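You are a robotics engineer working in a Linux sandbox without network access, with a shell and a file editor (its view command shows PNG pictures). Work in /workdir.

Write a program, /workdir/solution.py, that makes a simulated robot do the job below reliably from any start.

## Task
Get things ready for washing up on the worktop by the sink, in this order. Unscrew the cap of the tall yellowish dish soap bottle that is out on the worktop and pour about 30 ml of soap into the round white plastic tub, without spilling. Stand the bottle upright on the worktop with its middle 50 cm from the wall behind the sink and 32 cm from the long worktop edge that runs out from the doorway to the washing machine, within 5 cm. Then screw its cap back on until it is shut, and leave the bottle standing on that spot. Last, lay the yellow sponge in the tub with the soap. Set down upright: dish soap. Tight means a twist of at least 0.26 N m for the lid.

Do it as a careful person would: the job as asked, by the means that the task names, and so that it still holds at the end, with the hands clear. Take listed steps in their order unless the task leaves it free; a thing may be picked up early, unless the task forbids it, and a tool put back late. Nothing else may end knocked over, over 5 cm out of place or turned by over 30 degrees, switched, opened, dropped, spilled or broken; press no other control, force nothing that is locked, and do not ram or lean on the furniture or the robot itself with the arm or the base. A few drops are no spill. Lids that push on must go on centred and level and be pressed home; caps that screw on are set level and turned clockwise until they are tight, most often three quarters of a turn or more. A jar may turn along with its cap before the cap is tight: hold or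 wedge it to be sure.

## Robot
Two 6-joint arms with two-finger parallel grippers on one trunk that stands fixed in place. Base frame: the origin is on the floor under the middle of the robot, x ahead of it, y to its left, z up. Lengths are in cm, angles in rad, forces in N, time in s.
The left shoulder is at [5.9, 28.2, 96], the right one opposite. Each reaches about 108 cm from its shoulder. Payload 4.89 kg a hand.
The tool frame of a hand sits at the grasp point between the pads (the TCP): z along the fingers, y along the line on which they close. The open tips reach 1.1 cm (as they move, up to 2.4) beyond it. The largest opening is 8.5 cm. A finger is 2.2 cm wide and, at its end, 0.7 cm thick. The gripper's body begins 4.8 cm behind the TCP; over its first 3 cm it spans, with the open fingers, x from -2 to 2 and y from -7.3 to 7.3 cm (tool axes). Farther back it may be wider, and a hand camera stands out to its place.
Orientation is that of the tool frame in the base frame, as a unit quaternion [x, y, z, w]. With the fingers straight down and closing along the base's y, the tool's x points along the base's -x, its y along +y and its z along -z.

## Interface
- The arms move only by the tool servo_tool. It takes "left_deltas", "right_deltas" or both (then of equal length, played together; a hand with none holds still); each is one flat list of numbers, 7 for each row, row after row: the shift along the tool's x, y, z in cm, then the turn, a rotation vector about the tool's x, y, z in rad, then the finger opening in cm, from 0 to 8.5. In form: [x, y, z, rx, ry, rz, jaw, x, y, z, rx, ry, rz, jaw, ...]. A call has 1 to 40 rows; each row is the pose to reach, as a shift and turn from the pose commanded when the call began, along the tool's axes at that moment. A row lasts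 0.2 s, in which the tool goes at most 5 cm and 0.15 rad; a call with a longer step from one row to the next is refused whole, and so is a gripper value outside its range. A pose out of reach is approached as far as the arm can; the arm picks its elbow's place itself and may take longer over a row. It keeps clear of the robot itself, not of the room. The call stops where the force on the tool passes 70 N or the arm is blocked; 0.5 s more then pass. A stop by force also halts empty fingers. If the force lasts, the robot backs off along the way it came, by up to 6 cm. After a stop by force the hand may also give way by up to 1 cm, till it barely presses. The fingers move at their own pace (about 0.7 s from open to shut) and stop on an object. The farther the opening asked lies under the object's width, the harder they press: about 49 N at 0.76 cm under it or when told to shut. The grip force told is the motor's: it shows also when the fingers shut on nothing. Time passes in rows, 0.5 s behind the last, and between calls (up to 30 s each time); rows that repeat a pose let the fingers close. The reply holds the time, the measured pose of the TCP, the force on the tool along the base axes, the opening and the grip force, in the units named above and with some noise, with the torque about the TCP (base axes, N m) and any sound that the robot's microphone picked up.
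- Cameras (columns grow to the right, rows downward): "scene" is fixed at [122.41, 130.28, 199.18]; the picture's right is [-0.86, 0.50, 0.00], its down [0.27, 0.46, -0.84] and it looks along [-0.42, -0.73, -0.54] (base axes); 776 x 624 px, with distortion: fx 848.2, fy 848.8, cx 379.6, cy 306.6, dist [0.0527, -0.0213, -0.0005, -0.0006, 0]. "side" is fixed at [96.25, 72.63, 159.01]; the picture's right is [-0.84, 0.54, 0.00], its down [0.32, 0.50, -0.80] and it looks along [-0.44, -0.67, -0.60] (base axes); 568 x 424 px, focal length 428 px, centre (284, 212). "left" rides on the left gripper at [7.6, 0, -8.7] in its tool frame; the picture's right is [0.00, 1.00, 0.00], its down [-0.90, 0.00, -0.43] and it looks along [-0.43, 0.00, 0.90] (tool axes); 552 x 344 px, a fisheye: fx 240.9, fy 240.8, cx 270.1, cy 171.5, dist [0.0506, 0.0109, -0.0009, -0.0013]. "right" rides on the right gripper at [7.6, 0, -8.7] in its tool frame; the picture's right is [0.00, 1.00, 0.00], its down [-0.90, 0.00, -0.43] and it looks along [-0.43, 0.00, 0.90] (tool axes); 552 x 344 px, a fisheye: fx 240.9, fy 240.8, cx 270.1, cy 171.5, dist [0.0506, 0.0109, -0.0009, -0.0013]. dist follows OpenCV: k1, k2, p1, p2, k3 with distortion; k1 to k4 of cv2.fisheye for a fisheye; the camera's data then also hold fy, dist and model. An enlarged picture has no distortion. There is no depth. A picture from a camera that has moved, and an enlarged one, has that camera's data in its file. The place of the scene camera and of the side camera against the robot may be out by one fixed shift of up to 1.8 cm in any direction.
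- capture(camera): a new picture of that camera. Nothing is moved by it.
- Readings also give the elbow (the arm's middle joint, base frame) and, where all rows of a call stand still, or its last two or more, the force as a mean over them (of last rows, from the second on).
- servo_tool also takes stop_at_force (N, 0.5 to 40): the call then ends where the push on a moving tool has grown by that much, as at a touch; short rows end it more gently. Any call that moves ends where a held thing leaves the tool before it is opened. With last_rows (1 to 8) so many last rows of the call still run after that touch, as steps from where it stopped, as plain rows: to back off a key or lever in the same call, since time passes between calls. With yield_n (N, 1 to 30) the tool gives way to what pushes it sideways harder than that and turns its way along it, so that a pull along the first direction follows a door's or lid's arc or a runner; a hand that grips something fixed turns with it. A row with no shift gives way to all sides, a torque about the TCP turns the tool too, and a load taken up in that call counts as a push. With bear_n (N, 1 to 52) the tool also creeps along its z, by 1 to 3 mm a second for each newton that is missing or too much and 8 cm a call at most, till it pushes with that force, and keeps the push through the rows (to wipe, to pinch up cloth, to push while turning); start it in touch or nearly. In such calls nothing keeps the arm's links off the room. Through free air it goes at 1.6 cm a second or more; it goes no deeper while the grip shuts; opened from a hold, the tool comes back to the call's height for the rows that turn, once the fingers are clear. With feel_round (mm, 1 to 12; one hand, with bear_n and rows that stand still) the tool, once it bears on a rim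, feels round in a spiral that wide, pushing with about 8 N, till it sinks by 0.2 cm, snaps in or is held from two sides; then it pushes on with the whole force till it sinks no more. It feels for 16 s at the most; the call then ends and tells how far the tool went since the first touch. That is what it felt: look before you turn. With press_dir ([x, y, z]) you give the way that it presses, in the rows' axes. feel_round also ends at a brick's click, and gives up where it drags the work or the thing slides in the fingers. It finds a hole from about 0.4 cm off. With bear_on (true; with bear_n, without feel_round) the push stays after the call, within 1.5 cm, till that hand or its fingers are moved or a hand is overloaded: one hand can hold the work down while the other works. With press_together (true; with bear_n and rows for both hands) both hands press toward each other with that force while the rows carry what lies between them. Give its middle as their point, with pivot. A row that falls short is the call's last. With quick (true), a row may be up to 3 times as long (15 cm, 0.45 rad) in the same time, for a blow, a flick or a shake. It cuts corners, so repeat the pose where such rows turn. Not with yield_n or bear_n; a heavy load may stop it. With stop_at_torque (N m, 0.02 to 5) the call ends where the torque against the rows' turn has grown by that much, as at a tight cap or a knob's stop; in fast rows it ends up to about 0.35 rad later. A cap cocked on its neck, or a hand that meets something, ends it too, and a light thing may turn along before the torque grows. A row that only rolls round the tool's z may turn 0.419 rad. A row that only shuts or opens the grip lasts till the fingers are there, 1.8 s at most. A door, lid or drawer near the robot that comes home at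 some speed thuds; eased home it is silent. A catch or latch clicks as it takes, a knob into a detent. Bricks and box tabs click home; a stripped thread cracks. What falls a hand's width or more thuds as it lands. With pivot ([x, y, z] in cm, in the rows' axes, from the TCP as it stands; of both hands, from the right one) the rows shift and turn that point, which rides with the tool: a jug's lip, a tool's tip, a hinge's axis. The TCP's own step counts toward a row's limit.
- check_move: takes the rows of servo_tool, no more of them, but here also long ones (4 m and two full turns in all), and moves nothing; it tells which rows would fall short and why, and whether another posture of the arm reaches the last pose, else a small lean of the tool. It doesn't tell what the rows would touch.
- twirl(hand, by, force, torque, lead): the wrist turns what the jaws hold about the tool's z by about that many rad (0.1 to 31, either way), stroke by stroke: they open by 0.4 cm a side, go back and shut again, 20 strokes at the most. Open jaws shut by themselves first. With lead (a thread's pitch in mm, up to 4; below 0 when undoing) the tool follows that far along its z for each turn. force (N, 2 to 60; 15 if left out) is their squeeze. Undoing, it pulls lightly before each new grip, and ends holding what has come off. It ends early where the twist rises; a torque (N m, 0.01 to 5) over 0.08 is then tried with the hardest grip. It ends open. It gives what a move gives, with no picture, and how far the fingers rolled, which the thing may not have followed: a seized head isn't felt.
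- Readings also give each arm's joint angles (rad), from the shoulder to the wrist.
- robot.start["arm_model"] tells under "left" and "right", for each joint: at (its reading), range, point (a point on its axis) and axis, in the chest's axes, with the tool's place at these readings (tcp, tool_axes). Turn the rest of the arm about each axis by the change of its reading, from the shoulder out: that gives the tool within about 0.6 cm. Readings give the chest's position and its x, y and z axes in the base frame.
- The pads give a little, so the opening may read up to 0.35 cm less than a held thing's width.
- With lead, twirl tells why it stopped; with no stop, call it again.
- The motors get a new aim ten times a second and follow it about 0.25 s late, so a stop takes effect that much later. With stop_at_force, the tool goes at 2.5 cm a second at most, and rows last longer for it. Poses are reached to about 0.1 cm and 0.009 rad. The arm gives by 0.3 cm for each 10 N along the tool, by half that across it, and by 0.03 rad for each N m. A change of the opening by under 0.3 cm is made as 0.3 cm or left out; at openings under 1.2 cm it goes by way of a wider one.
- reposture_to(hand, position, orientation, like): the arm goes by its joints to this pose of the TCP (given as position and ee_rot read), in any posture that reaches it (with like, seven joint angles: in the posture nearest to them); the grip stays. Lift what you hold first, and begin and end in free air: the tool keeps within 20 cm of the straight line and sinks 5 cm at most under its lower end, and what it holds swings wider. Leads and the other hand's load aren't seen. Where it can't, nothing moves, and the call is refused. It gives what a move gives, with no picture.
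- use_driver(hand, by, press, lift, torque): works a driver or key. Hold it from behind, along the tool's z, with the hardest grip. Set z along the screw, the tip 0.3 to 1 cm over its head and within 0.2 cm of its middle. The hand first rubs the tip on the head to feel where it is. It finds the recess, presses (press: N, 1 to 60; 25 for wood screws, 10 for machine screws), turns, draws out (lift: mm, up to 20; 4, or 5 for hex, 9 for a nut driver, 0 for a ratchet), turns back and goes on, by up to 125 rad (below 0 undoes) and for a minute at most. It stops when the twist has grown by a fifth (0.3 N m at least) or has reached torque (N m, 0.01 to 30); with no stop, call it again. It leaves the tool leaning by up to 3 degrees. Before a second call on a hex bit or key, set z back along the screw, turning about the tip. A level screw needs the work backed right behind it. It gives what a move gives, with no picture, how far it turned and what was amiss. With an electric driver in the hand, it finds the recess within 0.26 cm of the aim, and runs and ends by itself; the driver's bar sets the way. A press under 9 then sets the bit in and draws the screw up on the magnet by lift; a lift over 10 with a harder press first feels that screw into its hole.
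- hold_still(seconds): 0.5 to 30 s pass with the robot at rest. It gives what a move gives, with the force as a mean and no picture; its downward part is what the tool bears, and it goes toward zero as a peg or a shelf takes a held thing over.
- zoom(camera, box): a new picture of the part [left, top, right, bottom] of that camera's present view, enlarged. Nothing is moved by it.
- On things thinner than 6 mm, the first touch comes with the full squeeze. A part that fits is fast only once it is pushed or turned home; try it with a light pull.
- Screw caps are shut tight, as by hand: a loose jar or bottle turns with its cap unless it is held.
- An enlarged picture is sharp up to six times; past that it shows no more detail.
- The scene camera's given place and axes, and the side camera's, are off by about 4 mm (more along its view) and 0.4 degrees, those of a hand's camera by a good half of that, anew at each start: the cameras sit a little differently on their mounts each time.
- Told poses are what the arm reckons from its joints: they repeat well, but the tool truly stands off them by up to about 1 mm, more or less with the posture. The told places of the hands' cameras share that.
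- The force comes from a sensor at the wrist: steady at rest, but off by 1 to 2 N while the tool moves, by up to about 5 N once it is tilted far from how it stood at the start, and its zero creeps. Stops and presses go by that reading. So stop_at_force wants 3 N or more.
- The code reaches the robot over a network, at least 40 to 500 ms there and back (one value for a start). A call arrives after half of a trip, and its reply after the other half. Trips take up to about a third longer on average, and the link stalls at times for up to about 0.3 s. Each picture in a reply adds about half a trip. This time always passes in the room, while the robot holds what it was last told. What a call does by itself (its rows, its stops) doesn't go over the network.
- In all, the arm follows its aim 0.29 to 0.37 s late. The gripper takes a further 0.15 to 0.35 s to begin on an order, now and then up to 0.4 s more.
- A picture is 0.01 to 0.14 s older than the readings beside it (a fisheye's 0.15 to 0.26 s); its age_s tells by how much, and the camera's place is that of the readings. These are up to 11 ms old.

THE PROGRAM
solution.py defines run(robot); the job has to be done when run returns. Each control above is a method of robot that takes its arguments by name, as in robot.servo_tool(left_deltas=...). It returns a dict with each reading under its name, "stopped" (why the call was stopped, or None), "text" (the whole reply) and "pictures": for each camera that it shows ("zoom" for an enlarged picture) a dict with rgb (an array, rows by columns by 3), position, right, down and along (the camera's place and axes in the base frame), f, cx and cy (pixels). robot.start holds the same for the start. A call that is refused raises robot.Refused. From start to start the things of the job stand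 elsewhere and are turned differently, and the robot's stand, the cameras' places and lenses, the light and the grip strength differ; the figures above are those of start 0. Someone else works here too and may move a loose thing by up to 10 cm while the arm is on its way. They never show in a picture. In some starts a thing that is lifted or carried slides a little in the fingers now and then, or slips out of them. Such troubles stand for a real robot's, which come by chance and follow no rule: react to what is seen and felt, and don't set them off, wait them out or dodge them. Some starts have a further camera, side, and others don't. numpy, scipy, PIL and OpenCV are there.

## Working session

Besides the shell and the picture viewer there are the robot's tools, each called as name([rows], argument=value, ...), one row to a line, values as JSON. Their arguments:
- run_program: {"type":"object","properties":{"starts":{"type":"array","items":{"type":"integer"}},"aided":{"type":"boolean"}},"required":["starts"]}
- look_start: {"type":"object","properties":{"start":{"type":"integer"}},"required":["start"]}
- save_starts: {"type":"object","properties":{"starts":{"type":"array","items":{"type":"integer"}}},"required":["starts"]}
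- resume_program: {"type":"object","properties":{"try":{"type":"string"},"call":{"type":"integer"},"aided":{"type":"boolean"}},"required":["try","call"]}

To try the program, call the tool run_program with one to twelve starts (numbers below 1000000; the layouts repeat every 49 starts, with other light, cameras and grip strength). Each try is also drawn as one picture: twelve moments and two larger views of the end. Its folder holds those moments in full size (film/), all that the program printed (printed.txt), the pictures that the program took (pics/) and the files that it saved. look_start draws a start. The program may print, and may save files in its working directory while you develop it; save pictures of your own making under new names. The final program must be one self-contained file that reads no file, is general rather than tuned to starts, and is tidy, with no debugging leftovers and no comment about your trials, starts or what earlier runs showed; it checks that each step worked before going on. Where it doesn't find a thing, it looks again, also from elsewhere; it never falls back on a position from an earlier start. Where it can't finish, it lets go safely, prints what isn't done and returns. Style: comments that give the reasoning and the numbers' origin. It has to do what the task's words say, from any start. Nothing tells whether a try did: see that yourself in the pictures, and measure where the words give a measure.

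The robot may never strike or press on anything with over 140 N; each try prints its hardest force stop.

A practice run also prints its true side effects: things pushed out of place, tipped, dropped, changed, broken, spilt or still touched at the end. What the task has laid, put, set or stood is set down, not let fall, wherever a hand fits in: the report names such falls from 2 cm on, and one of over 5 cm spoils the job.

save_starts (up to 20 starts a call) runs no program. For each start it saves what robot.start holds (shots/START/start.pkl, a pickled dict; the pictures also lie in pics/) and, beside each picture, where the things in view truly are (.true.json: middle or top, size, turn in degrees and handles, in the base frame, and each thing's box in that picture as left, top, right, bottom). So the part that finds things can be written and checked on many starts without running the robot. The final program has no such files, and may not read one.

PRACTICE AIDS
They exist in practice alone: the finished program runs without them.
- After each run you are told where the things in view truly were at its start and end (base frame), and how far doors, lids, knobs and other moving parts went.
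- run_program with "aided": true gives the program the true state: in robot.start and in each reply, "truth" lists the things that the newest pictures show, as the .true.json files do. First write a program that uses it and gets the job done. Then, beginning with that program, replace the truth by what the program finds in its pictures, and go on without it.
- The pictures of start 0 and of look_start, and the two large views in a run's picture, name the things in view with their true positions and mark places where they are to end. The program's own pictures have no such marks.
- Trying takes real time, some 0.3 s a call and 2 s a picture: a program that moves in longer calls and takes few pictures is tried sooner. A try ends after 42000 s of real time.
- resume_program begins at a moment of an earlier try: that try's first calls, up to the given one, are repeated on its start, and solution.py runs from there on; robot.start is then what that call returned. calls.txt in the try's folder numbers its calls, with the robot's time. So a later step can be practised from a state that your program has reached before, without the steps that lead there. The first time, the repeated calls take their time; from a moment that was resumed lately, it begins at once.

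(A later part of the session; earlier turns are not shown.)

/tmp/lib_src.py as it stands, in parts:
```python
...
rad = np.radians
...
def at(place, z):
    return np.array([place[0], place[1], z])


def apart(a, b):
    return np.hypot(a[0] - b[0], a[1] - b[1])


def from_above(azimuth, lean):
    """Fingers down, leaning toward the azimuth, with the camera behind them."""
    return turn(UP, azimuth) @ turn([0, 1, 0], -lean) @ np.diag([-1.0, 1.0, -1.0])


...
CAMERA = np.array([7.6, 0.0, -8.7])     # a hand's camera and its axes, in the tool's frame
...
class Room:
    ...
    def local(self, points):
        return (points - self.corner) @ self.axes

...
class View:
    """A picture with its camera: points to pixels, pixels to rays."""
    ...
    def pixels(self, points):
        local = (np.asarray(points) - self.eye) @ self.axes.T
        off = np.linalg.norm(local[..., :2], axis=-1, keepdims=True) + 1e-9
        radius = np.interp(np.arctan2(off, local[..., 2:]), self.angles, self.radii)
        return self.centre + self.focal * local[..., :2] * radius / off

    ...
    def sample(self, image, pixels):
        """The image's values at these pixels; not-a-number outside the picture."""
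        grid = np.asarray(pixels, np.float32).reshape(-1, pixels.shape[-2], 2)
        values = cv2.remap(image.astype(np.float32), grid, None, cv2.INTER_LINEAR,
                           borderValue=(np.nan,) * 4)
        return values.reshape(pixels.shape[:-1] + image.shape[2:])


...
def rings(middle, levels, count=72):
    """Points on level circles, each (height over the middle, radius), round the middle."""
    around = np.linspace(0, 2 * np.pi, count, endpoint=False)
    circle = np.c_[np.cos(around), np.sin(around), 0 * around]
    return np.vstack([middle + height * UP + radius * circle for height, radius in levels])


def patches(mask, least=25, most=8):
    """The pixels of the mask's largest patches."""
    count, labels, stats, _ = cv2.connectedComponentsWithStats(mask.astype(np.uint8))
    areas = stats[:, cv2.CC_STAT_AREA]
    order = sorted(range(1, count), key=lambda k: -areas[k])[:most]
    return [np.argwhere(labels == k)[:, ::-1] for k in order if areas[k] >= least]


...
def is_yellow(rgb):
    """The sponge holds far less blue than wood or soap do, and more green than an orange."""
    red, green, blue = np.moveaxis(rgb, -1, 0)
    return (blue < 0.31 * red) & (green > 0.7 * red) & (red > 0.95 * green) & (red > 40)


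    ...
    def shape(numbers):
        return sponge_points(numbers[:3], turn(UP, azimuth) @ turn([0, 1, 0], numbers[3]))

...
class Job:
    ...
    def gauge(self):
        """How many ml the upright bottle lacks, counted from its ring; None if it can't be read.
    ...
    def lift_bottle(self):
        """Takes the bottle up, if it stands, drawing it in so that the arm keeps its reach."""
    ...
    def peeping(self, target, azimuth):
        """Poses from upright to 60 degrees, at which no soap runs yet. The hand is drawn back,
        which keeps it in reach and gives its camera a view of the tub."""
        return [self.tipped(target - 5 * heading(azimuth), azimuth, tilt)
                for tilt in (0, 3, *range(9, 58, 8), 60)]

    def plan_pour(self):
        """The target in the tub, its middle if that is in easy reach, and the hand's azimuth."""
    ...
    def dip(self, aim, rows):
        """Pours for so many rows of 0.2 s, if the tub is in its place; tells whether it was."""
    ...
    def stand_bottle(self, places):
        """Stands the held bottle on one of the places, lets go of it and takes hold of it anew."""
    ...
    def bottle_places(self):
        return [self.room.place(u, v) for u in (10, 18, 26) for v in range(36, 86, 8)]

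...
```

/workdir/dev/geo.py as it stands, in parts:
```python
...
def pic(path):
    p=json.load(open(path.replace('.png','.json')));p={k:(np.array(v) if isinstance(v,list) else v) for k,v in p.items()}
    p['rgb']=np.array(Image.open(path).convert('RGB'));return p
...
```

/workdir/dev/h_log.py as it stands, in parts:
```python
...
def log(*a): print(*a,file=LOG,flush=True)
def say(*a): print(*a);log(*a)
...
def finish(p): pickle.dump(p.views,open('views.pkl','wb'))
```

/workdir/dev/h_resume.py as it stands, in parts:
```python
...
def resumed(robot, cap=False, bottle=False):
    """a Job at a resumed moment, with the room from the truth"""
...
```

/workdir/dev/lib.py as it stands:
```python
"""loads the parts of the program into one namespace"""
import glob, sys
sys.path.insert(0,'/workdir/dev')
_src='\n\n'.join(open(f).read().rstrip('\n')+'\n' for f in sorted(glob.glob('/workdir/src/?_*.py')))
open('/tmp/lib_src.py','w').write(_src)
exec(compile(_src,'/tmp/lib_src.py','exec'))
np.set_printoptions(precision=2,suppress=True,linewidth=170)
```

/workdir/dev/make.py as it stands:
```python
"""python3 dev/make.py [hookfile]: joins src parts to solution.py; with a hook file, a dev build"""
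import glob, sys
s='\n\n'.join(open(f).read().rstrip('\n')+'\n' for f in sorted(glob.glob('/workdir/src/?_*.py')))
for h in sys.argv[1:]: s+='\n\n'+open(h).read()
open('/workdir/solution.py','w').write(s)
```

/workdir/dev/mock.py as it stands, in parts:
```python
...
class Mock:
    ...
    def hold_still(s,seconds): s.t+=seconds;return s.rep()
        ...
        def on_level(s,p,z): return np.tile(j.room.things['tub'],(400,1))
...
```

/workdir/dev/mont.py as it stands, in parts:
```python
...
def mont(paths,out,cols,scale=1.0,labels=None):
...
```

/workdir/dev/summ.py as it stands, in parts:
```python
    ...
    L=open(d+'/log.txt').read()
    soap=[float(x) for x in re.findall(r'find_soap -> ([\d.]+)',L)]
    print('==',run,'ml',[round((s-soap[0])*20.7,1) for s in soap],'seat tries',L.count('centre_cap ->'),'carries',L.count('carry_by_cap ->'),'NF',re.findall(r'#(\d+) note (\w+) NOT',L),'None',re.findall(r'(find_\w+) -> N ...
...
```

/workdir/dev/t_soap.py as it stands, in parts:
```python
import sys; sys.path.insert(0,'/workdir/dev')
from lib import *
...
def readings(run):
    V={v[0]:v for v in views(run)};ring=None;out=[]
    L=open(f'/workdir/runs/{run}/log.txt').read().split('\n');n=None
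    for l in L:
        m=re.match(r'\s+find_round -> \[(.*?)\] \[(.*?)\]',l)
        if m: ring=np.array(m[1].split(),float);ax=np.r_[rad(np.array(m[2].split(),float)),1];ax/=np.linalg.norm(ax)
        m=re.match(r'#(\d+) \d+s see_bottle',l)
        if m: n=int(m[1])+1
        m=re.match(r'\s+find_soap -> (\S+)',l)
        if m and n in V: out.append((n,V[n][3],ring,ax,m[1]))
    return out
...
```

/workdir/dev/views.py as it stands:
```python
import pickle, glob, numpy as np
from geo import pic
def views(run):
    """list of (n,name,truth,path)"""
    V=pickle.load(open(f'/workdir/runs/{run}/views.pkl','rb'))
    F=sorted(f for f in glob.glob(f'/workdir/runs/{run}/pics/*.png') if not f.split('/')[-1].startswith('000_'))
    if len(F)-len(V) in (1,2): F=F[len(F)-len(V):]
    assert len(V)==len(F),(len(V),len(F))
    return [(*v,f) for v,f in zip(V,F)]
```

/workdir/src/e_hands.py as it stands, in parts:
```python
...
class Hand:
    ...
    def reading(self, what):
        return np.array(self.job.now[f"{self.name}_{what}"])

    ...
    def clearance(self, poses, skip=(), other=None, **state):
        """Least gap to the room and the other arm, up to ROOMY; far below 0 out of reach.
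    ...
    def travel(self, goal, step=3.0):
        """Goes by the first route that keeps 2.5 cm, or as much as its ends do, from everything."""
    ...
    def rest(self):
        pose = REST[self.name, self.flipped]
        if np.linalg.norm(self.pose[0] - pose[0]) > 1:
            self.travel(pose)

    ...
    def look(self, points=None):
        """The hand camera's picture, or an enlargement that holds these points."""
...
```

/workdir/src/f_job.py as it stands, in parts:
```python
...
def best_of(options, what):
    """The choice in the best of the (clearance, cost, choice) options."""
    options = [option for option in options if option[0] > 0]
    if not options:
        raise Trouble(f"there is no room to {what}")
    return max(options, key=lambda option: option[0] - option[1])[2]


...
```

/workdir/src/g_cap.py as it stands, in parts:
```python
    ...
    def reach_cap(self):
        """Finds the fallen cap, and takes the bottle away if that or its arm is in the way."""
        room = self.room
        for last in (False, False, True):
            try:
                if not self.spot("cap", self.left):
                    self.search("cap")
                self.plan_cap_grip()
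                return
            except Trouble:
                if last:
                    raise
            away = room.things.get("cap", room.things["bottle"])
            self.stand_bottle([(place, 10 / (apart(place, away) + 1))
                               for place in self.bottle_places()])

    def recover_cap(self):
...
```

resume_program(try="028_start6", call=80, aided=true)

```text
start 6: the program ran to its end; ended at 356 s after 84 calls; force stops 0; side effects: dish soap/cap on the floor; dish soap is still touched; dish soap/cap was dropped, not set down; picture: runs/032_start6/film.png
truly, at the start (base frame, cm): dish soap middle [52.4, 21.5, 101.0], turned -100.0 degrees; food tub middle [59.9, 1.7, 93.5], turned 148.0 degrees; sink side worktop top [74.0, -4.0, 90.0], turned 180.0 degrees; sponge middle [65.0, -33.5, 93.0]; lid middle [52.4, 21.5, 111.5], turned -100.0 degrees; cleaning cloth middle [63.5, -31.9, 90.7], its own corners [[73.4, -20.7, 90.4], [71.1, -26.3, 90.8], [61.7, -42.4, 90.2], [71.9, -41.3, 90.3]], 60% lying open
truly, at the end (base frame, cm): dish soap middle [66.0, -8.9, 101.0], turned -153.0 degrees; food tub middle [59.9, 1.7, 93.5], turned 148.0 degrees; sink side worktop top [74.0, -4.0, 90.0], turned 180.0 degrees; sponge middle [65.0, -33.5, 93.0]; cleaning cloth middle [63.5, -31.9, 90.7], its own corners [[73.4, -20.7, 90.4], [71.1, -26.3, 90.8], [61.7, -42.4, 90.2], [71.9, -41.3, 90.3]], 60% lying open; coffee mill crank middle [90.0, 48.2, 109.4], turned to -0.0 degrees (shut 0.0, open 360.0); full kitchen roll middle [79.2, -35.5, 100.7], turned 180.0 degrees; water glass middle [81.0, 43.5, 94.8], turned 180.0 degrees; thin kitchen roll middle [92.4, -31.2, 102.3], turned 180.0 degrees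; roll holder middle [90.5, -31.2, 103.7], turned 180.0 degrees; citrus press lever middle [103.2, 31.0, 126.1], turned to -0.0 degrees (shut 0.0, open 76.0); coffee mill middle [90.0, 54.0, 98.9], turned -90.0 degrees; coffee mill drawer middle [88.0, 54.0, 93.0], slid to -0.0 (shut 0.0, open 7.5); glass cleaner middle [91.7, -40.4, 103.2], turned 35.0 degrees; spray trigger middle [89.4, -42.0, 111.1], turned to -0.0 degrees (shut 0.0, open 20.0); citrus press middle [98.3, 31.0, 102.6], turned -90.0 degrees
truly, parts that move: citrus press lever turns from 0 (shut) to 76 (open) degrees: -0 at the start, -0 to -0 on the way, -0 at the end; coffee mill drawer slides from 0 (shut) to 75 (open) mm: -0 at the start, -0 to -0 on the way, -0 at the end; coffee mill crank turns from 0 (shut) to 360 (open) degrees: -0 at the start, -0 to -0 on the way, -0 at the end; spray trigger turns from 0 (shut) to 20 (open) degrees: -0 at the start, -0 to -0 on the way, -0 at the end
dropped 19 206 [ 27.7  48.7 105.3] 158
TROUBLE the cap is not in sight
```

```bash
cd /workdir && grep -n -A50 "^dropped" runs/032_start6/log.txt | cut -c1-180 | head -70; python3 - <<'E'
import sys;sys.path.insert(0,'dev')
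from views import *;from mont import mont
V=views('032_start6')
S=[v for v in V if v[0]>=19][:6]
mont([v[3] for v in S],'/tmp/a.png',3,0.75,[v[0] for v in S])
E
```

```text
24:dropped 19 206 [ 27.7  48.7 105.3] 158
25-   #20 208.3 |l [79.61, 5.14, 117.59] F[1.2, -0.6, -0.9] T[0.06, 0.1, 0.0] w6.51 g0.2 
26-   #21 note cap NOT FOUND
27-   #22 212.2 |l [78.85, 7.26, 118.65] F[0.9, -0.7, -0.5] T[0.09, 0.09, 0.0] w6.51 g0.1 
28-   #23 note bottle err [ 0.19 -0.19 10.5 ] [ 80.29   4.71 111.5 ] 0.49
29-#23 212s hover -> None
30-   #24 215.7 |l [80.04, 5.21, 113.03] F[1.1, 0.1, 0.3] T[0.02, 0.13, -0.03] w6.51 g0.0 
31-   #25 note bottle err [ 0.23 -0.2  10.5 ] [ 80.33   4.7  111.5 ] 0.52
32-   #26 217.1 |l [80.05, 5.22, 113.05] F[0.8, 0.0, 0.2] T[0.02, 0.1, -0.02] w6.51 g0.0 
33-   #27 218.8 |l [80.06, 5.12, 113.07] F[0.3, 0.4, 0.6] T[-0.02, 0.37, -0.15] w2.59 g34.7 
34-   #28 220.5 |l [80.06, 5.12, 113.07] F[0.8, -0.6, 0.1] T[0.1, 0.1, -0.03] w6.55 g0.1 
35-   #29 222.1 |l [79.1, 6.94, 118.69] F[1.9, 0.0, -0.7] T[-0.02, 0.21, -0.07] w6.55 g0.1 
36-#29 222s take_cap -> False
37-#29 222s take_cap_off -> False
38-   #30 note cap NOT FOUND
39-   #31 226.9 |l [50.71, 12.88, 132.31] F[1.5, -1.3, -1.7] T[0.15, 0.1, 0.07] w6.55 g0.0 
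40-   #32 note cap NOT FOUND
41-   #33 231.6 |l [47.98, 37.07, 126.35] F[1.2, -1.2, -1.7] T[0.14, 0.04, 0.07] w6.55 g0.1 
42-   #34 note cap NOT FOUND
43-   #35 236.3 |l [63.91, 8.19, 122.16] F[0.9, -0.6, -1.5] T[0.04, 0.02, 0.01] w6.55 g0.1 
44-   #36 note cap NOT FOUND
45-   #37 240.1 |l [68.49, 34.07, 122.09] F[1.3, 0.3, -0.5] T[-0.06, 0.11, -0.07] w6.55 g0.1 
46-   #38 note cap NOT FOUND
47-#38 240s search !! the cap is not in sight
48-   #39 245.2 |l [30.02, 37.92, 128.15] F[0.1, -0.7, -0.4] T[0.1, 0.0, -0.01] w6.55 g0.1 
49-   ~lid now [75.8, 3.7, 106.8] 51.0 157
50-   #40 246.6 |r [79.94, 4.8, 103.89] F[-3.7, -1.4, -1.7] T[0.32, -0.52, 0.01] w4.22 g42.6 
51-   ~dish soap now [76.4, 3.4, 103.4] -149.0 0
52-   ~lid now [72.1, 2.3, 109.2] 51.0 157
53-   #41 248.4 |r [76.26, 3.37, 106.29] F[-3.3, -1.0, -5.6] T[0.27, -0.49, 0.0] w4.22 g42.3 
54-#41 248s lift_bottle -> None
55-#41 248s plan_stand -> (array([58., 39., 90.]), np.float64(0.8255501414061044))
56-   ~dish soap now [58.0, 39.0, 102.6] -124.0 0
57-   ~lid now [54.7, 36.1, 108.4] 75.0 157
58-   #42 255.2 |r [57.94, 38.83, 105.45] F[-2.1, -0.5, -5.0] T[0.31, -0.32, -0.14] w4.22 g41.4 
59-      find_round -> [ 57.97  39.1  111.8 ] [0.5 0.4]
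60-      find_round -> [ 57.99  39.08 111.82] [0.7 0.8]
61-#44 255s see_bottle -> None
62-   ~dish soap now [58.2, 39.1, 103.5] -124.0 1
63-   ~lid now [54.8, 36.1, 109.2] 76.0 157
64-   #45 263.2 |r [58.12, 38.86, 106.36] F[-2.1, -0.1, -5.3] T[0.35, -0.34, -0.17] w4.22 g41.6 
65-   ~dish soap now [58.2, 39.1, 101.0] -124.0 1
66-   ~lid now [54.8, 36.1, 106.8] 76.0 157
67-   #46 266.5 |l [30.04, 37.91, 128.14] F[0.1, -0.3, -0.1] T[0.03, -0.01, -0.01] w6.55 g0.1 |r [58.09, 38.9, 103.91] F[-2.1, 0.1, -2.2] T[0.3, -0.28, -0.16] w4.22 g42.3 ["stopped
68-#46 266s set_down -> True
69-   #47 268.3 |r [58.09, 38.9, 103.91] F[-2.0, -0.7, -1.9] T[0.26, -0.23, -0.09] w8.47 g0.1 ['heard: thud, thud']
70-   #48 269.2 |r [57.94, 38.97, 102.28] F[-2.0, -0.2, -1.8] T[0.24, -0.22, -0.12] w8.47 g0.1 ['heard: thud']
71-   #49 271.2 |r [57.98, 38.99, 102.32] F[-1.3, -0.2, -0.8] T[0.35, -0.33, -0.14] w4.25 g45.0 
72-#49 271s grip_bottle -> True
73-#49 271s stand_bottle -> None
74-   #50 note cap NOT FOUND
```

View /tmp/a.png

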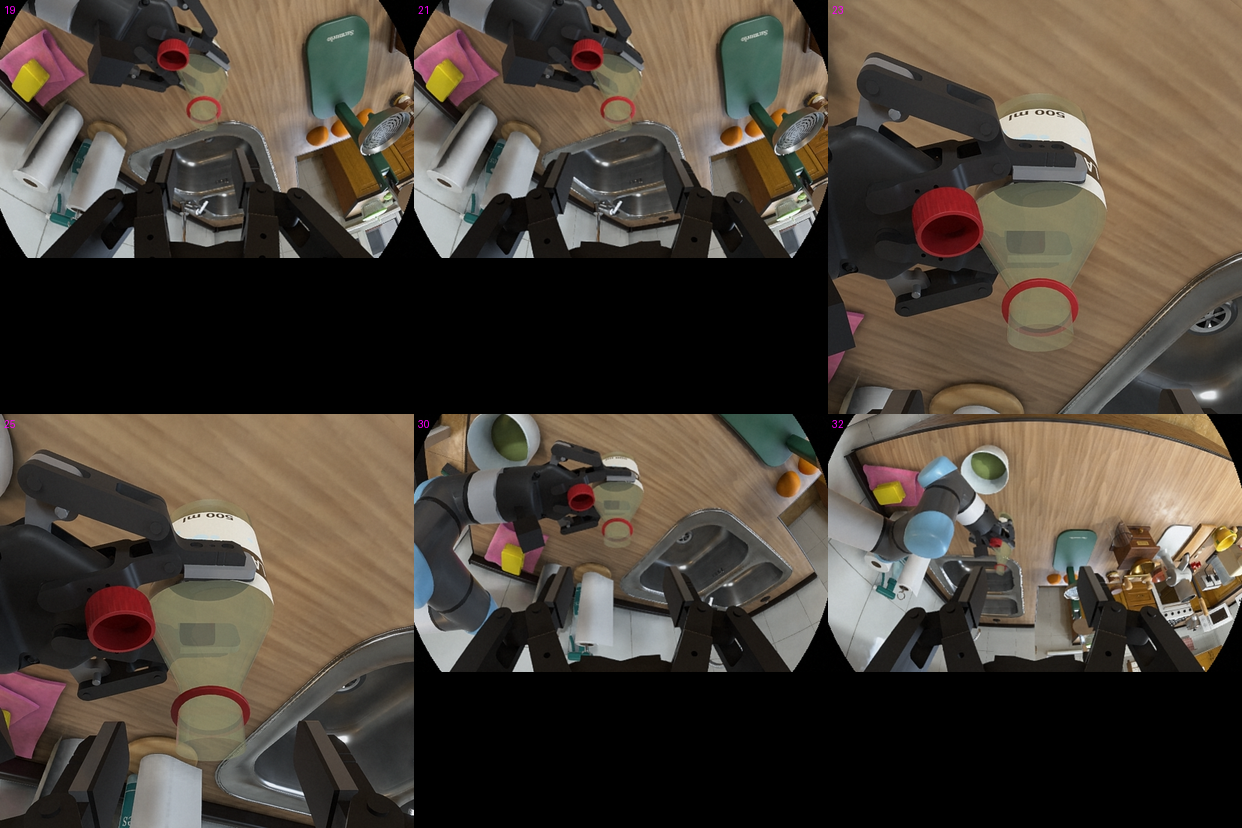

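```bash
cd /workdir && python3 - <<'E'
def sub(f,a,b):
    s=open(f).read();assert s.count(a)==1,(f,a,s.count(a));open(f,'w').write(s.replace(a,b))
sub('src/g_cap.py','''            away = room.things.get("cap", room.things["bottle"])
            self.stand_bottle([(place, 10 / (apart(place, away) + 1))
                               for place in self.bottle_places()])
''','''            # Far from the edge, since a cap caught in the right hand falls out when that opens.
            away = room.things.get("cap", room.things["bottle"])
            self.stand_bottle([(place, 20 / (apart(place, away) + 1) - 0.1 * room.local(place)[0])
                               for place in self.bottle_places()])
''')
E
cat dev/t_soap.py; ls dev; python3 - <<'E'
import sys,re;sys.path.insert(0,'/workdir/dev')
from views import *;from mont import mont
ims=[];ls=[]
for run in ['028_start106','028_start110','028_start118','028_start6','027_start108','019_start26']:
    L=open(f'/workdir/runs/{run}/log.txt').read()
    k=L.index('keep_bottle ->');ns=[int(x) for x in re.findall(r'#(\d+) note tub',L[:k])]
    V={v[0]:v for v in views(run)}
    ims.append(V[ns[-1]][3]);ls.append(run)
mont(ims,'/tmp/a.png',3,0.7,ls)
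E
```

```text
import sys; sys.path.insert(0,'/workdir/dev')
from lib import *
from views import views; from geo import pic
import re,glob,os
def readings(run):
    V={v[0]:v for v in views(run)};ring=None;out=[]
    L=open(f'/workdir/runs/{run}/log.txt').read().split('\n');n=None
    for l in L:
        m=re.match(r'\s+find_round -> \[(.*?)\] \[(.*?)\]',l)
        if m: ring=np.array(m[1].split(),float);ax=np.r_[rad(np.array(m[2].split(),float)),1];ax/=np.linalg.norm(ax)
        m=re.match(r'#(\d+) \d+s see_bottle',l)
        if m: n=int(m[1])+1
        m=re.match(r'\s+find_soap -> (\S+)',l)
        if m and n in V: out.append((n,V[n][3],ring,ax,m[1]))
    return out
def rough(view,ring,axis):
    light = cv2.GaussianBlur(np.log(view.rgb).mean(axis=-1), (0, 0), 1.5)
    depths, around = np.arange(6.5, 17, 0.02), rad(np.linspace(-70, 70, 80))
    arc = np.c_[np.cos(around), np.sin(around), 0 * around] * [*(BODY - 0.1), 0]
    best=(-9,)
    for yaw in rad(np.arange(-20, 21)) + bearing([0, 0], view.axes[2]):
        pixels = view.pixels(ring - depths[:, None, None] * axis + arc @ turn(UP, yaw).T)
        out = np.gradient(pixels, axis=1)[..., ::-1] * [-1, 1]
        out *= 3 / np.linalg.norm(out, axis=-1, keepdims=True)
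        step = np.nan_to_num(view.sample(light, pixels + out) - view.sample(light, pixels - out))
        halves = np.tanh(step / 0.08).reshape(len(depths), 2, -1).mean(axis=2)
        sc=(halves.min(axis=1) + halves.mean(axis=1)) / 2;k=sc.argmax()
        if sc[k]>best[0]: best=(sc[k],depths[k],pixels[k],out[k]/3)
    sc,d,px,out=best
    offs=np.linspace(-6,6,49)[:,None,None]
    step=np.nan_to_num(view.sample(light,px+(offs+1.5)*out)-view.sample(light,px+(offs-1.5)*out))
    e=offs.ravel()[step.argmax(axis=0)]
    return sc,d,np.mean(np.minimum(np.abs(np.diff(e[40:])),2)),np.mean(np.minimum(np.abs(np.diff(e[:40])),2))
if __name__=='__main__':
  for d in sorted(glob.glob('/workdir/runs/*')):
    run=os.path.basename(d)
    if not any(run.startswith(a) for a in sys.argv[1:]): continue
    prev=None
    for n,f,ring,ax,old in readings(run):
        r=rough(View(pic(f)),ring,ax);print(run,n,old[:5],np.round(r,2),'' if prev is None else round((r[1]-prev)*20.7,1));prev=r[1]
__pycache__
geo.py
h_all.py
h_log.py
h_pour.py
h_resume.py
h_survey.py
kin.py
lib.py
make.py
mk.sh
mock.py
mont.py
overview.py
plan.py
rig.py
summ.py
t_cap.py
t_find2.py
t_hollow.py
t_level.py
t_posture.py
t_prof.py
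t_ring.py
t_ring2.py
t_ring3.py
t_round.py
t_soap.py
t_sponge.py
t_tub.py
tubset.py
views.py
x_bottle.py
x_neck.py
x_press.py
x_recover.py
x_settle.py
x_tight.py
x_tumble.py
```

View /tmp/a.png

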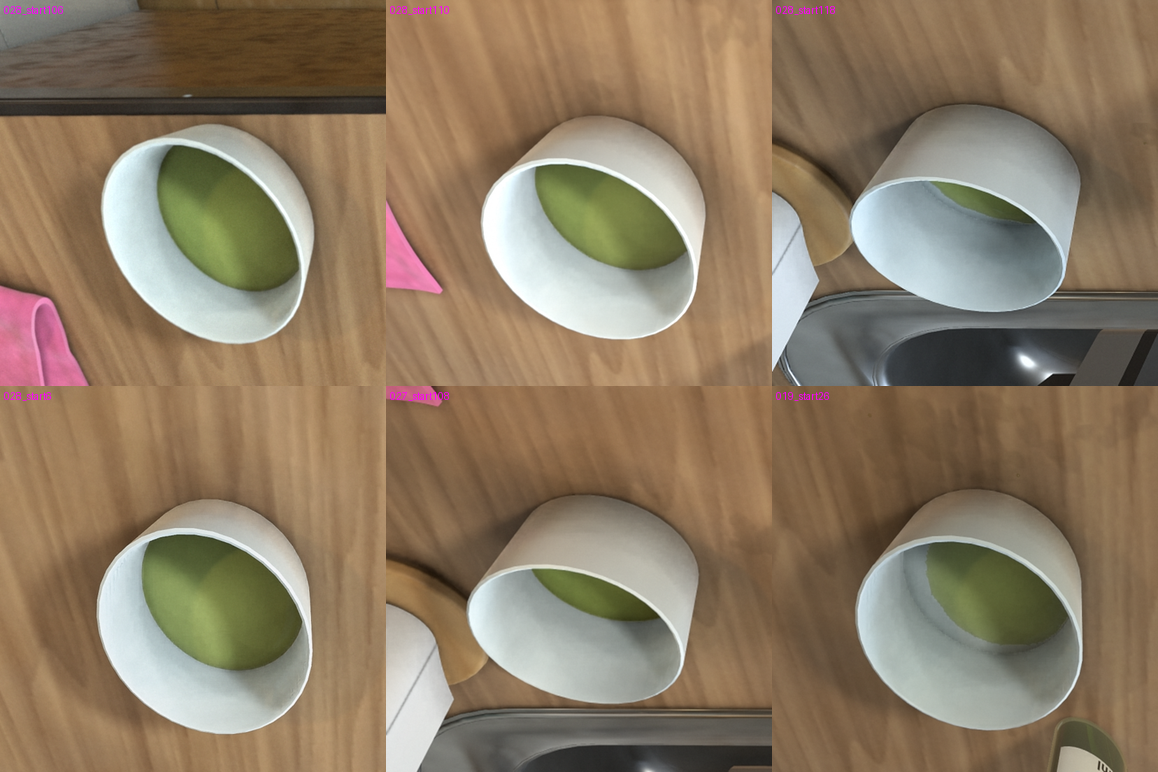

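```bash
cd /workdir && python3 - <<'E'
import sys,re;sys.path.insert(0,'/workdir/dev')
from views import *;from mont import mont
ims=[];ls=[]
for run in ['028_start106','028_start118','019_start26']:
    L=open(f'/workdir/runs/{run}/log.txt').read()
    V={v[0]:v for v in views(run)}
    k=L.rindex('dip -> True');ns=[int(x) for x in re.findall(r'#(\d+) note tub',L[:k])]
    ims.append(V[ns[-1]][3]);ls.append(run)
    k=L.index('hover_over_tub ->');ns=[int(x) for x in re.findall(r'#(\d+) note tub',L[:k])] if 1 else 0
    ims.append(V[ns[-1]][3]);ls.append(run)
    if run=='028_start118': break
mont(ims,'/tmp/a.png',2,1,ls)
E
grep -h "find_soap\|dip ->\|see_bottle" runs/028_start118/log.txt
```

```text
#69 147s see_bottle -> None
      find_soap -> 11.559999999999892
#75 163s dip -> True
#77 164s see_bottle -> None
      find_soap -> 12.419999999999874
#84 180s dip -> True
#86 182s see_bottle -> None
      find_soap -> 12.939999999999863
#89 186s see_bottle -> None
```

View /tmp/a.png

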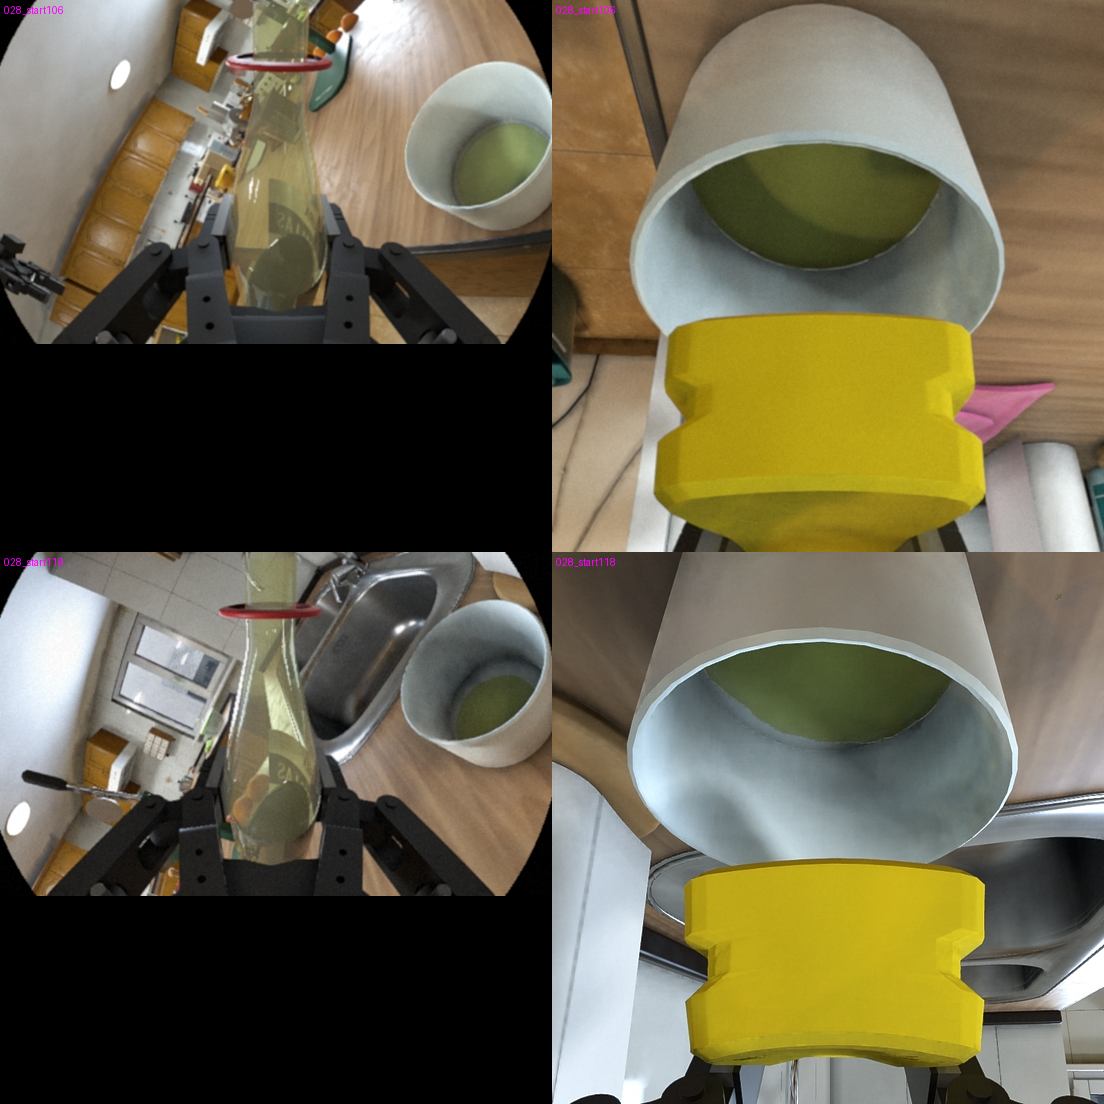

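```bash
cd /workdir && cat > dev/t_puddle.py <<'E'
import sys; sys.path.insert(0,'/workdir/dev')
from lib import *
from views import views; from geo import pic; from mont import mont
import re,glob,os
RIM=[[(0,5.85)]]
def puddle(v,tub,draw=None):
    """radius of the green patch at z=91 (centre free), centre offset from the tub"""
    r,g,b=np.moveaxis(v.rgb,-1,0)
    green=(b<0.72*g)&(g>0.93*r)
    inside=np.zeros(g.shape,np.uint8);cv2.fillPoly(inside,[v.pixels(rings(at(tub,97),[(0,5.25)])).astype(np.int32)],1)
    P=patches(green&(inside>0),60)
    if not P: return None
    m=np.zeros(g.shape,np.uint8);m[P[0][:,1],P[0][:,0]]=1
    m=cv2.morphologyEx(m,cv2.MORPH_CLOSE,np.ones((3,3)))
    c=max(cv2.findContours(m,cv2.RETR_EXTERNAL,cv2.CHAIN_APPROX_NONE)[0],key=len)[:,0].astype(float)
    keep=(np.linalg.norm(v.on_level(c,97)-at(tub,97),axis=1)<4.9)&np.all((c>3)&(c<v.size-4),axis=1)
    c=c[keep]
    if len(c)<20: return None
    X=v.on_level(c,91.0)[:,:2]
    f=least_squares(lambda p:np.linalg.norm(X-p[:2],axis=1)-p[2],[*tub[:2],4.3],loss='cauchy',f_scale=.08)
    ang=np.arctan2(*(X-f.x[:2]).T[::-1]);arc=len(set((ang//.17).astype(int)))*10
    return f.x[2],f.x[:2]-tub[:2],np.median(np.linalg.norm(X-tub[:2],axis=1)),arc
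if __name__=='__main__':
  for d in sorted(glob.glob('/workdir/runs/*')):
    run=os.path.basename(d)
    if not any(run.startswith(a) for a in sys.argv[1:]): continue
    L=open(d+'/log.txt').read();V={v[0]:v for v in views(run)}
    soap=[float(x) for x in re.findall(r'find_soap -> ([\d.]+)',L)]
    if 'dip ->' not in L: continue
    a=L.index('dip ->');b=L.index('put_sponge ->') if 'put_sponge ->' in L else len(L)
    o=[]
    for m in re.finditer(r'#(\d+) note tub (?:err \[.*?\] )?\[(.*?)\]',L[a:b]):
        n=int(m[1]);tub=np.array(m[2].split(),float)
        if 'food tub' in V[n][2]: tub=at(V[n][2]['food tub']['centre'],97)
        r=puddle(View(pic(V[n][3])),tub)
        if r and (V[n][1]=='zoom' or m.start()+a<L.rindex('dip ->')): o.append(f'{V[n][1][0]}{r[0]:.2f}/{r[2]:.2f}({r[3]})')
    print(run,'fill %.1f'%soap[0],[round((s-soap[0])*20.7,1) for s in soap[1:]],*o)
E
python3 dev/t_puddle.py 019 027 028
```

```text
019_start1 fill 9.9 [19.5, 22.4, 32.3] c3.73/3.42(190) c4.07/4.29(210) z4.95/5.31(150) z4.95/5.30(140) z0.54/13.29(300)
019_start11 fill 12.0 [15.7, 24.0, 26.9, 28.2] c3.98/1.90(110) c5.15/2.81(110) c4.71/3.40(140) z1.24/4.71(90) z1.08/4.60(100)
019_start15 fill 10.2 [15.3, 22.4, 29.8] c3.83/3.79(200) c4.75/4.62(190) z4.95/4.63(110) z4.99/4.59(100) z52.02/2.67(10)
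019_start23 fill 11.4 [15.3, 23.2, 30.2] c3.80/3.70(210) c4.09/4.37(200) z5.02/5.13(70) z5.02/5.08(70)
019_start24 fill 10.3 [14.9, 22.4, 28.2] c4.16/3.09(160) c4.68/3.64(180) z6.00/4.26(140) z5.97/4.26(140)
019_start26 fill 10.6 [23.6, 19.0] c4.49/3.16(150) z4.23/3.37(160) z4.24/3.33(150) z3.95/3.39(160) z4.08/3.46(160) z4.20/3.47(160) z4.11/3.43(160)
019_start31 fill 9.5 [14.9, 23.2, 28.2] c3.92/4.05(200) c4.69/4.74(180) z4.90/5.13(160) z4.90/5.12(160)
019_start51 fill 12.2 [15.7, 22.4, 26.9, 29.8] c3.69/3.81(210) c4.07/4.24(200) c4.41/4.75(200) z4.19/5.01(50) z4.96/4.92(110) z4.97/4.86(110)
027_start101 fill 11.7 [17.0, 29.4] c4.13/3.89(180) z4.89/4.87(160) z4.89/4.89(160) z4.42/5.57(60)
027_start102 fill 12.6 [16.1, 27.7] c3.68/3.44(220) z4.44/4.85(190) z4.45/4.83(190) z5.30/4.61(150)
027_start103 fill 12.2 [17.8, 28.2] c4.18/3.39(180) z3.81/4.07(50) z5.47/3.99(110) z5.42/3.99(110) z143222.51/3.25(10)
027_start105 fill 12.3 [15.3, 29.8] c4.02/3.35(170) z5.00/4.46(170) z5.03/4.45(160) z71.72/2.85(20)
027_start106 fill 11.6 [22.8, 32.7] c3.87/3.65(200)
027_start108 fill 10.7 [24.4, 36.0] c4.38/4.32(200) z4.91/5.11(110) z4.92/5.09(110) z4.95/4.79(200)
027_start111 fill 12.0 [15.7, 30.2] c4.05/2.67(160) z4.49/4.38(190) z4.49/4.36(190) z4.80/4.90(180)
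027_start112 fill 9.6 [17.4, 31.0] c4.12/3.82(180) z5.08/4.32(90) z5.00/4.37(110) z5.01/4.39(110) z5.53/4.19(150)
027_start114 fill 9.8 [17.0, 30.6] c4.27/3.77(180) z4.93/4.93(190) z4.93/4.94(190) z134332.56/4.83(10)
027_start115 fill 10.0 [15.7, 27.3] c3.66/4.09(220) z4.52/3.87(160) z4.48/3.86(160) z8.22/3.55(90)
028_start106 fill 11.6 [16.6, 36.0] c4.11/3.90(190) z4.89/4.90(190) z4.88/4.91(190) z4.83/4.86(170)
028_start110 fill 9.6 [15.7, 28.6] c4.09/3.77(180) z4.87/4.25(80) z4.87/4.41(150) z4.88/4.46(150) z100851.54/4.24(10)
028_start118 fill 11.6 [17.8, 28.6] c3.77/2.93(160) z5.60/3.33(50) z5.66/3.32(50) z4.83/3.87(120)
028_start6 fill 9.9 [15.7, 29.0] c3.83/3.58(200) z5.00/4.96(180) z5.00/4.98(180) z4.96/4.94(190)
```

```bash
cd /workdir && grep -n "unscrew ->" runs/028_start110/log.txt runs/028_start118/log.txt; cat > dev/x_dose.py <<'E'
def area(v,tub):
    g=np.mgrid[-6:6:.04,-6:6:.04].transpose(1,2,0);X=np.dstack([g+tub[:2],np.full(g.shape[:2],91.1)])
    rgb=np.nan_to_num(v.sample(v.rgb,v.pixels(X)),nan=1);r,gr,b=np.moveaxis(rgb,-1,0)
    m=(b<0.72*gr)&(gr>0.93*r)&(np.linalg.norm(g,axis=-1)<5.5)
    return round(m.sum()*.0016,1),g[m].mean(axis=0) if m.any() else None
def run(robot):
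    P,j=resumed(robot);left,right,room=j.left,j.right,j.room;room.shut=False
    try:
        j.lift_bottle();aim=j.plan_pour();right.travel(j.peeping(*aim)[0],step=2)
        tub=room.things['tub'];opts=[]
        for h in(32,38,44):
          for az in rad(np.arange(-120,61,20)):
            for lean in rad([0,15,30]):
                A=from_above(az,lean);p=(at(tub,90+h+8)-A@CAMERA,A);opts.append((left.clearance([p]),.02*h+lean,p))
        over=best_of(opts,'look');left.travel(over)
        def both(tag):
            g=j.gauge();a=area(left.look(rings(tub,[(0,6.5)])),tub);say(tag,P.n,round(P.t),'gauge',g and round(g-g0,1),'area',*a,'F',right.reading('force'),right.reading('torque'))
        g0=j.gauge();both('before')
        for rows in ROWS:
            left.rest();j.dip(aim,rows);t=P.t;g=j.gauge();left.travel(over);say('dip',rows,'nominal',round(j.poured,1),'gauge',g and round(g-g0,1))
            both('  soon');P.hold_still(seconds=30);both('  late')
    except Trouble as e: say('TROUBLE',e)
    finally: finish(P)
ROWS=[1,1,1,1,1,1,1]
E
python3 dev/make.py dev/h_log.py dev/h_resume.py dev/x_dose.py
```

```text
runs/028_start110/log.txt:96:#63 130s unscrew -> None
runs/028_start118/log.txt:96:#63 130s unscrew -> None
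```

resume_program(try="028_start110", call=63, aided=true)

```text
start 110: the program ran to its end; ended at 621 s after 149 calls; force stops 0; side effects: dish soap is still touched; picture: runs/033_start110/film.png
truly, at the start (base frame, cm): dish soap middle [70.9, 41.3, 101.0], turned 175.0 degrees; food tub middle [66.3, 3.9, 93.5], turned -85.0 degrees; sink side worktop top [74.0, 6.0, 90.0], turned 180.0 degrees; sponge middle [65.0, -23.5, 93.0]; lid middle [70.9, 41.3, 111.5], turned 175.0 degrees
truly, at the end (base frame, cm): dish soap middle [55.7, 9.8, 108.5], turned -138.0 degrees; food tub middle [66.3, 3.9, 93.5], turned -85.0 degrees; sink side worktop top [74.0, 6.0, 90.0], turned 180.0 degrees; sponge middle [65.0, -23.5, 93.0]; cleaning cloth middle [63.5, -21.9, 90.7], its own corners [[73.4, -10.7, 90.4], [71.1, -16.3, 90.8], [61.7, -32.4, 90.2], [71.9, -31.3, 90.3]], 60% lying open; thin kitchen roll middle [92.4, -21.2, 102.3], turned 180.0 degrees; full kitchen roll middle [79.2, -25.5, 100.7], turned 180.0 degrees; lid middle [62.2, 48.0, 90.8], turned 128.0 degrees
truly, parts that move: coffee mill crank turns from 0 (shut) to 360 (open) degrees: -0 at the start, -0 to -0 on the way, -0 at the end; citrus press lever turns from 0 (shut) to 76 (open) degrees: -0 at the start, -0 to -0 on the way, -0 at the end; coffee mill drawer slides from 0 (shut) to 75 (open) mm: -0 at the start, -0 to -0 on the way, -0 at the end
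before 15 157 gauge -0.4 area 0.0 None F [-0.2 -4.8 -4.2] [ 0.25 -0.21  0.53]
dip 1 nominal 5.6 gauge 5.4
  soon 29 189 gauge 5.0 area 12.7 [ 0.04 -0.14] F [ 0.7 -5.8 -4.3] [ 0.27 -0.21  0.72]
  late 34 226 gauge 4.6 area 12.6 [ 0.05 -0.13] F [ 0.9 -5.7 -4.1] [ 0.26 -0.17  0.72]
dip 1 nominal 11.2 gauge 9.5
  soon 48 257 gauge 9.5 area 20.2 [0.32 0.23] F [ 1.1 -5.1 -3.9] [ 0.23 -0.15  0.66]
  late 53 291 gauge 9.9 area 20.8 [0.3  0.23] F [ 0.9 -5.3 -3.9] [ 0.24 -0.16  0.65]
dip 1 nominal 16.8 gauge 15.7
  soon 67 323 gauge 15.3 area 39.5 [ 0.15 -0.22] F [ 0.3 -5.7 -4.1] [ 0.28 -0.2   0.67]
  late 72 358 gauge 15.7 area 40.9 [ 0.1  -0.24] F [ 0.6 -5.9 -4. ] [ 0.27 -0.2   0.72]
dip 1 nominal 22.4 gauge 20.7
  soon 86 389 gauge 20.3 area 65.6 [-0.06 -0.29] F [ 0.8 -5.2 -3.7] [ 0.25 -0.18  0.66]
  late 91 423 gauge 21.1 area 65.5 [-0.05 -0.29] F [ 0.7 -5.1 -3.6] [ 0.23 -0.17  0.64]
dip 1 nominal 28.0 gauge 26.1
  soon 105 454 gauge 26.1 area 73.6 [-0.13 -0.2 ] F [ 1.6 -6.2 -4.2] [ 0.31 -0.22  0.83]
  late 110 488 gauge 25.7 area 73.6 [-0.13 -0.2 ] F [ 1.5 -6.1 -4.2] [ 0.31 -0.23  0.81]
dip 1 nominal 33.6 gauge 31.5
  soon 124 518 gauge 31.9 area 75.5 [-0.13 -0.19] F [ 0.7 -5.9 -3.8] [ 0.28 -0.19  0.72]
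  late 129 552 gauge 32.3 area 75.6 [-0.13 -0.19] F [ 0.8 -5.5 -3.5] [ 0.25 -0.15  0.69]
dip 1 nominal 39.2 gauge 34.4
  soon 144 586 gauge 37.7 area 76.7 [-0.12 -0.17] F [ 0.3 -5.1 -3.4] [ 0.24 -0.16  0.61]
  late 149 619 gauge 37.7 area 76.6 [-0.12 -0.17] F [ 1.  -5.4 -4. ] [ 0.3  -0.21  0.69]
```

```bash
cd /workdir && python3 - <<'E'
import sys,re;sys.path.insert(0,'/workdir/dev')
from views import *;from mont import mont
V={v[0]:v for v in views('033_start110')}
ns=[15,34,53,72,91,110,129,149]
mont([V[n][3] for n in ns],'/tmp/a.png',4,0.55,ns)
E
```

```text
(no output)
```

View /tmp/a.png

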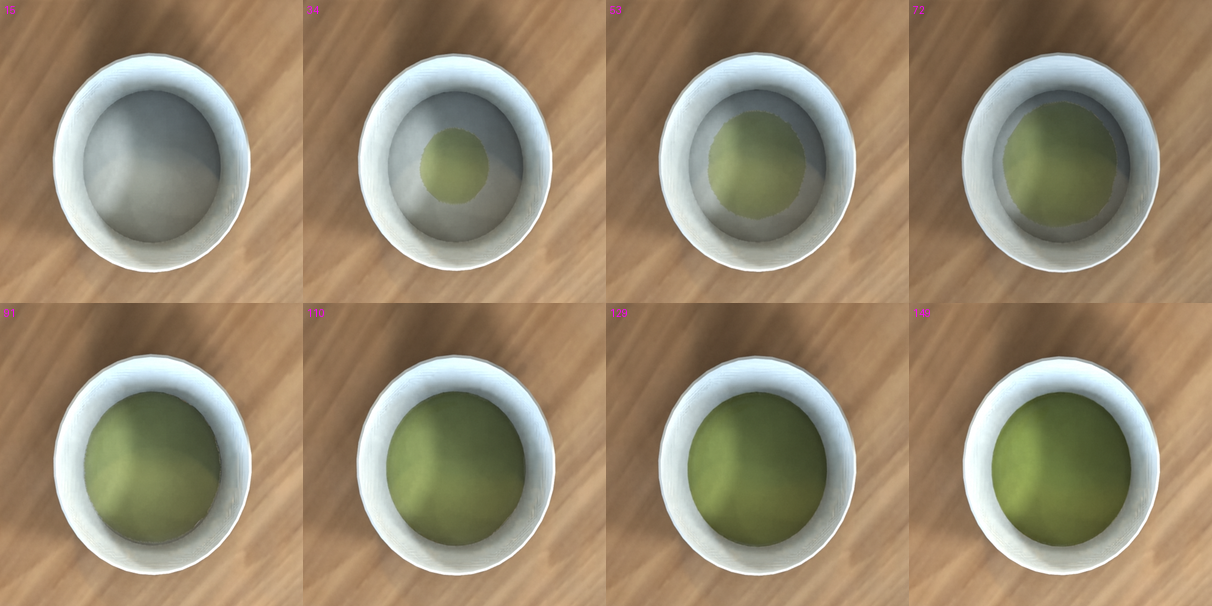

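```bash
cd /workdir && cat > dev/t_tint.py <<'E'
import sys; sys.path.insert(0,'/workdir/dev')
from lib import *
from views import views; from geo import pic; from mont import mont
import re,glob,os
def tint(v,tub):
    g=np.mgrid[-4.5:4.5:.08,-4.5:4.5:.08].transpose(1,2,0);X=np.dstack([g+tub[:2],np.full(g.shape[:2],91.1)])
    px=v.pixels(X);vis=(np.linalg.norm(v.on_level(px,97)-at(tub,97),axis=-1)<5.0)&(np.linalg.norm(g,axis=-1)<4.4)
    rgb=v.sample(v.rgb,px);vis&=np.isfinite(rgb[...,0]);rgb=np.nan_to_num(rgb,nan=1);vis&=~is_yellow(rgb)|(rgb[...,1]>rgb[...,0])
    W=rings(at(tub,0),[(92.5,5.05),(93.5,5.15)],60);wp=v.pixels(W);wv=np.linalg.norm(v.on_level(wp,97)-at(tub,97),axis=-1)<5.0
    w=v.sample(v.rgb,wp)[wv];w=w[np.isfinite(w[:,0])];w=w[~is_yellow(w)]
    if vis.sum()<300 or len(w)<5: return None
    ref=np.median(np.log(w[:,2]/w[:,1]))
    t=ref-np.log(rgb[...,2]/rgb[...,1])[vis];wet=t>0.18
    ang=np.degrees(np.arccos((v.eye[2]-91)/np.linalg.norm(v.eye-at(tub,91))))
    return (np.median(t[wet]) if wet.any() else 0),wet.mean(),ang
if __name__=='__main__':
  V={v[0]:v for v in views('033_start110')}
  for n,ml in zip([34,53,72,91,110,129,149],[5,9.7,15.5,20.7,26,32,37.7]): print(ml,np.round(tint(View(pic(V[n][3])),np.array([66.2,3.7,97])),2))
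  for d in sorted(glob.glob('/workdir/runs/*')):
    run=os.path.basename(d)
    if not any(run.startswith(a) for a in sys.argv[1:]): continue
    L=open(d+'/log.txt').read();V={v[0]:v for v in views(run)}
    soap=[float(x) for x in re.findall(r'find_soap -> ([\d.]+)',L)]
    if 'dip ->' not in L: continue
    a=L.index('dip ->');b=L.index('put_sponge ->') if 'put_sponge ->' in L else len(L)
    o=[]
    for m in re.finditer(r'#(\d+) note tub (?:err \[.*?\] )?\[(.*?)\]',L[a:b]):
        n=int(m[1]);tub=np.array(m[2].split(),float)
        if not (V[n][1]=='zoom' or m.start()+a<L.rindex('dip ->')): continue
        r=tint(View(pic(V[n][3])),tub)
        if r: o.append(f'{V[n][1][0]}{r[0]:.2f}/{r[1]:.2f}@{r[2]:.0f}')
    print(run,[round((s-soap[0])*20.7,1) for s in soap[1:]],*o)
E
python3 dev/t_tint.py 019 027 028
```

```text
5 [0.34 0.31 0.28]
9.7 [0.32 0.61 0.2 ]
15.5 [0.38 0.83 0.3 ]
20.7 [0.4  1.   0.06]
26 [0.46 1.   0.27]
32 [0.54 1.   0.26]
37.7 [0.61 1.   0.24]
019_start1 [19.5, 22.4, 32.3] c0.35/0.73@33 c0.38/0.94@33 z0.65/1.00@39 z0.65/1.00@39
019_start11 [15.7, 24.0, 26.9, 28.2] c0.35/0.36@37 c0.38/0.66@37 c0.42/0.76@37 z0.25/0.14@53 z0.25/0.15@53
019_start15 [15.3, 22.4, 29.8] c0.52/0.80@34 c0.52/1.00@33 z0.62/1.00@47 z0.61/1.00@47
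019_start23 [15.3, 23.2, 30.2] c0.46/0.86@32 c0.53/0.99@30 z0.70/1.00@54 z0.71/1.00@54
019_start24 [14.9, 22.4, 28.2] c0.33/0.72@34 c0.34/0.86@31 z0.58/1.00@20 z0.58/1.00@20
019_start26 [23.6, 19.0] c0.32/0.72@34 z0.50/0.80@32 z0.50/0.79@32 z0.50/0.84@32 z0.51/0.82@32 z0.51/0.82@32 z0.51/0.82@32
019_start31 [14.9, 23.2, 28.2] c0.37/0.80@35 c0.39/0.99@35 z0.59/1.00@34 z0.59/1.00@34
019_start51 [15.7, 22.4, 26.9, 29.8] c0.39/0.82@34 c0.44/0.98@33 c0.51/1.00@31 z0.68/1.00@45 z0.66/1.00@45 z0.65/1.00@45
027_start101 [17.0, 29.4] c0.36/0.81@34 z0.64/1.00@32 z0.64/1.00@32 z0.64/1.00@22
027_start102 [16.1, 27.7] c0.34/0.79@33 z0.52/1.00@30 z0.52/1.00@30 z0.57/1.00@36
027_start103 [17.8, 28.2] c0.39/0.78@30 z0.56/0.89@39 z0.54/0.88@40 z0.55/0.88@40 z0.70/1.00@26
027_start105 [15.3, 29.8] c0.31/0.62@35 z0.58/1.00@28 z0.58/1.00@29 z0.68/1.00@21
027_start106 [22.8, 32.7] c0.35/0.80@32
027_start108 [24.4, 36.0] c0.48/1.00@32 z0.68/1.00@49 z0.68/1.00@49 z0.66/1.00@31
027_start111 [15.7, 30.2] c0.37/0.60@28 z0.50/1.00@23 z0.50/1.00@23 z0.70/1.00@36
027_start112 [17.4, 31.0] c0.37/0.81@35 z0.60/1.00@44 z0.60/1.00@44 z0.62/1.00@44 z0.53/1.00@31
027_start114 [17.0, 30.6] c0.36/0.87@33 z0.65/1.00@25 z0.63/1.00@25 z0.70/1.00@27
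027_start115 [15.7, 27.3] c0.36/0.91@32 z0.63/0.96@30 z0.63/0.96@30 z0.78/1.00@23
028_start106 [16.6, 36.0] c0.36/0.85@32 z0.62/1.00@26 z0.62/1.00@26 z0.74/1.00@38
028_start110 [15.7, 28.6] c0.31/0.73@35 z0.56/1.00@34 z0.58/1.00@35 z0.59/1.00@35 z0.59/1.00@21
028_start118 [17.8, 28.6] c0.51/0.58@35 z0.46/0.40@50 z0.47/0.44@50 z0.59/0.85@41
028_start6 [15.7, 29.0] c0.36/0.81@31 z0.58/1.00@26 z0.59/1.00@26 z0.68/1.00@31
```

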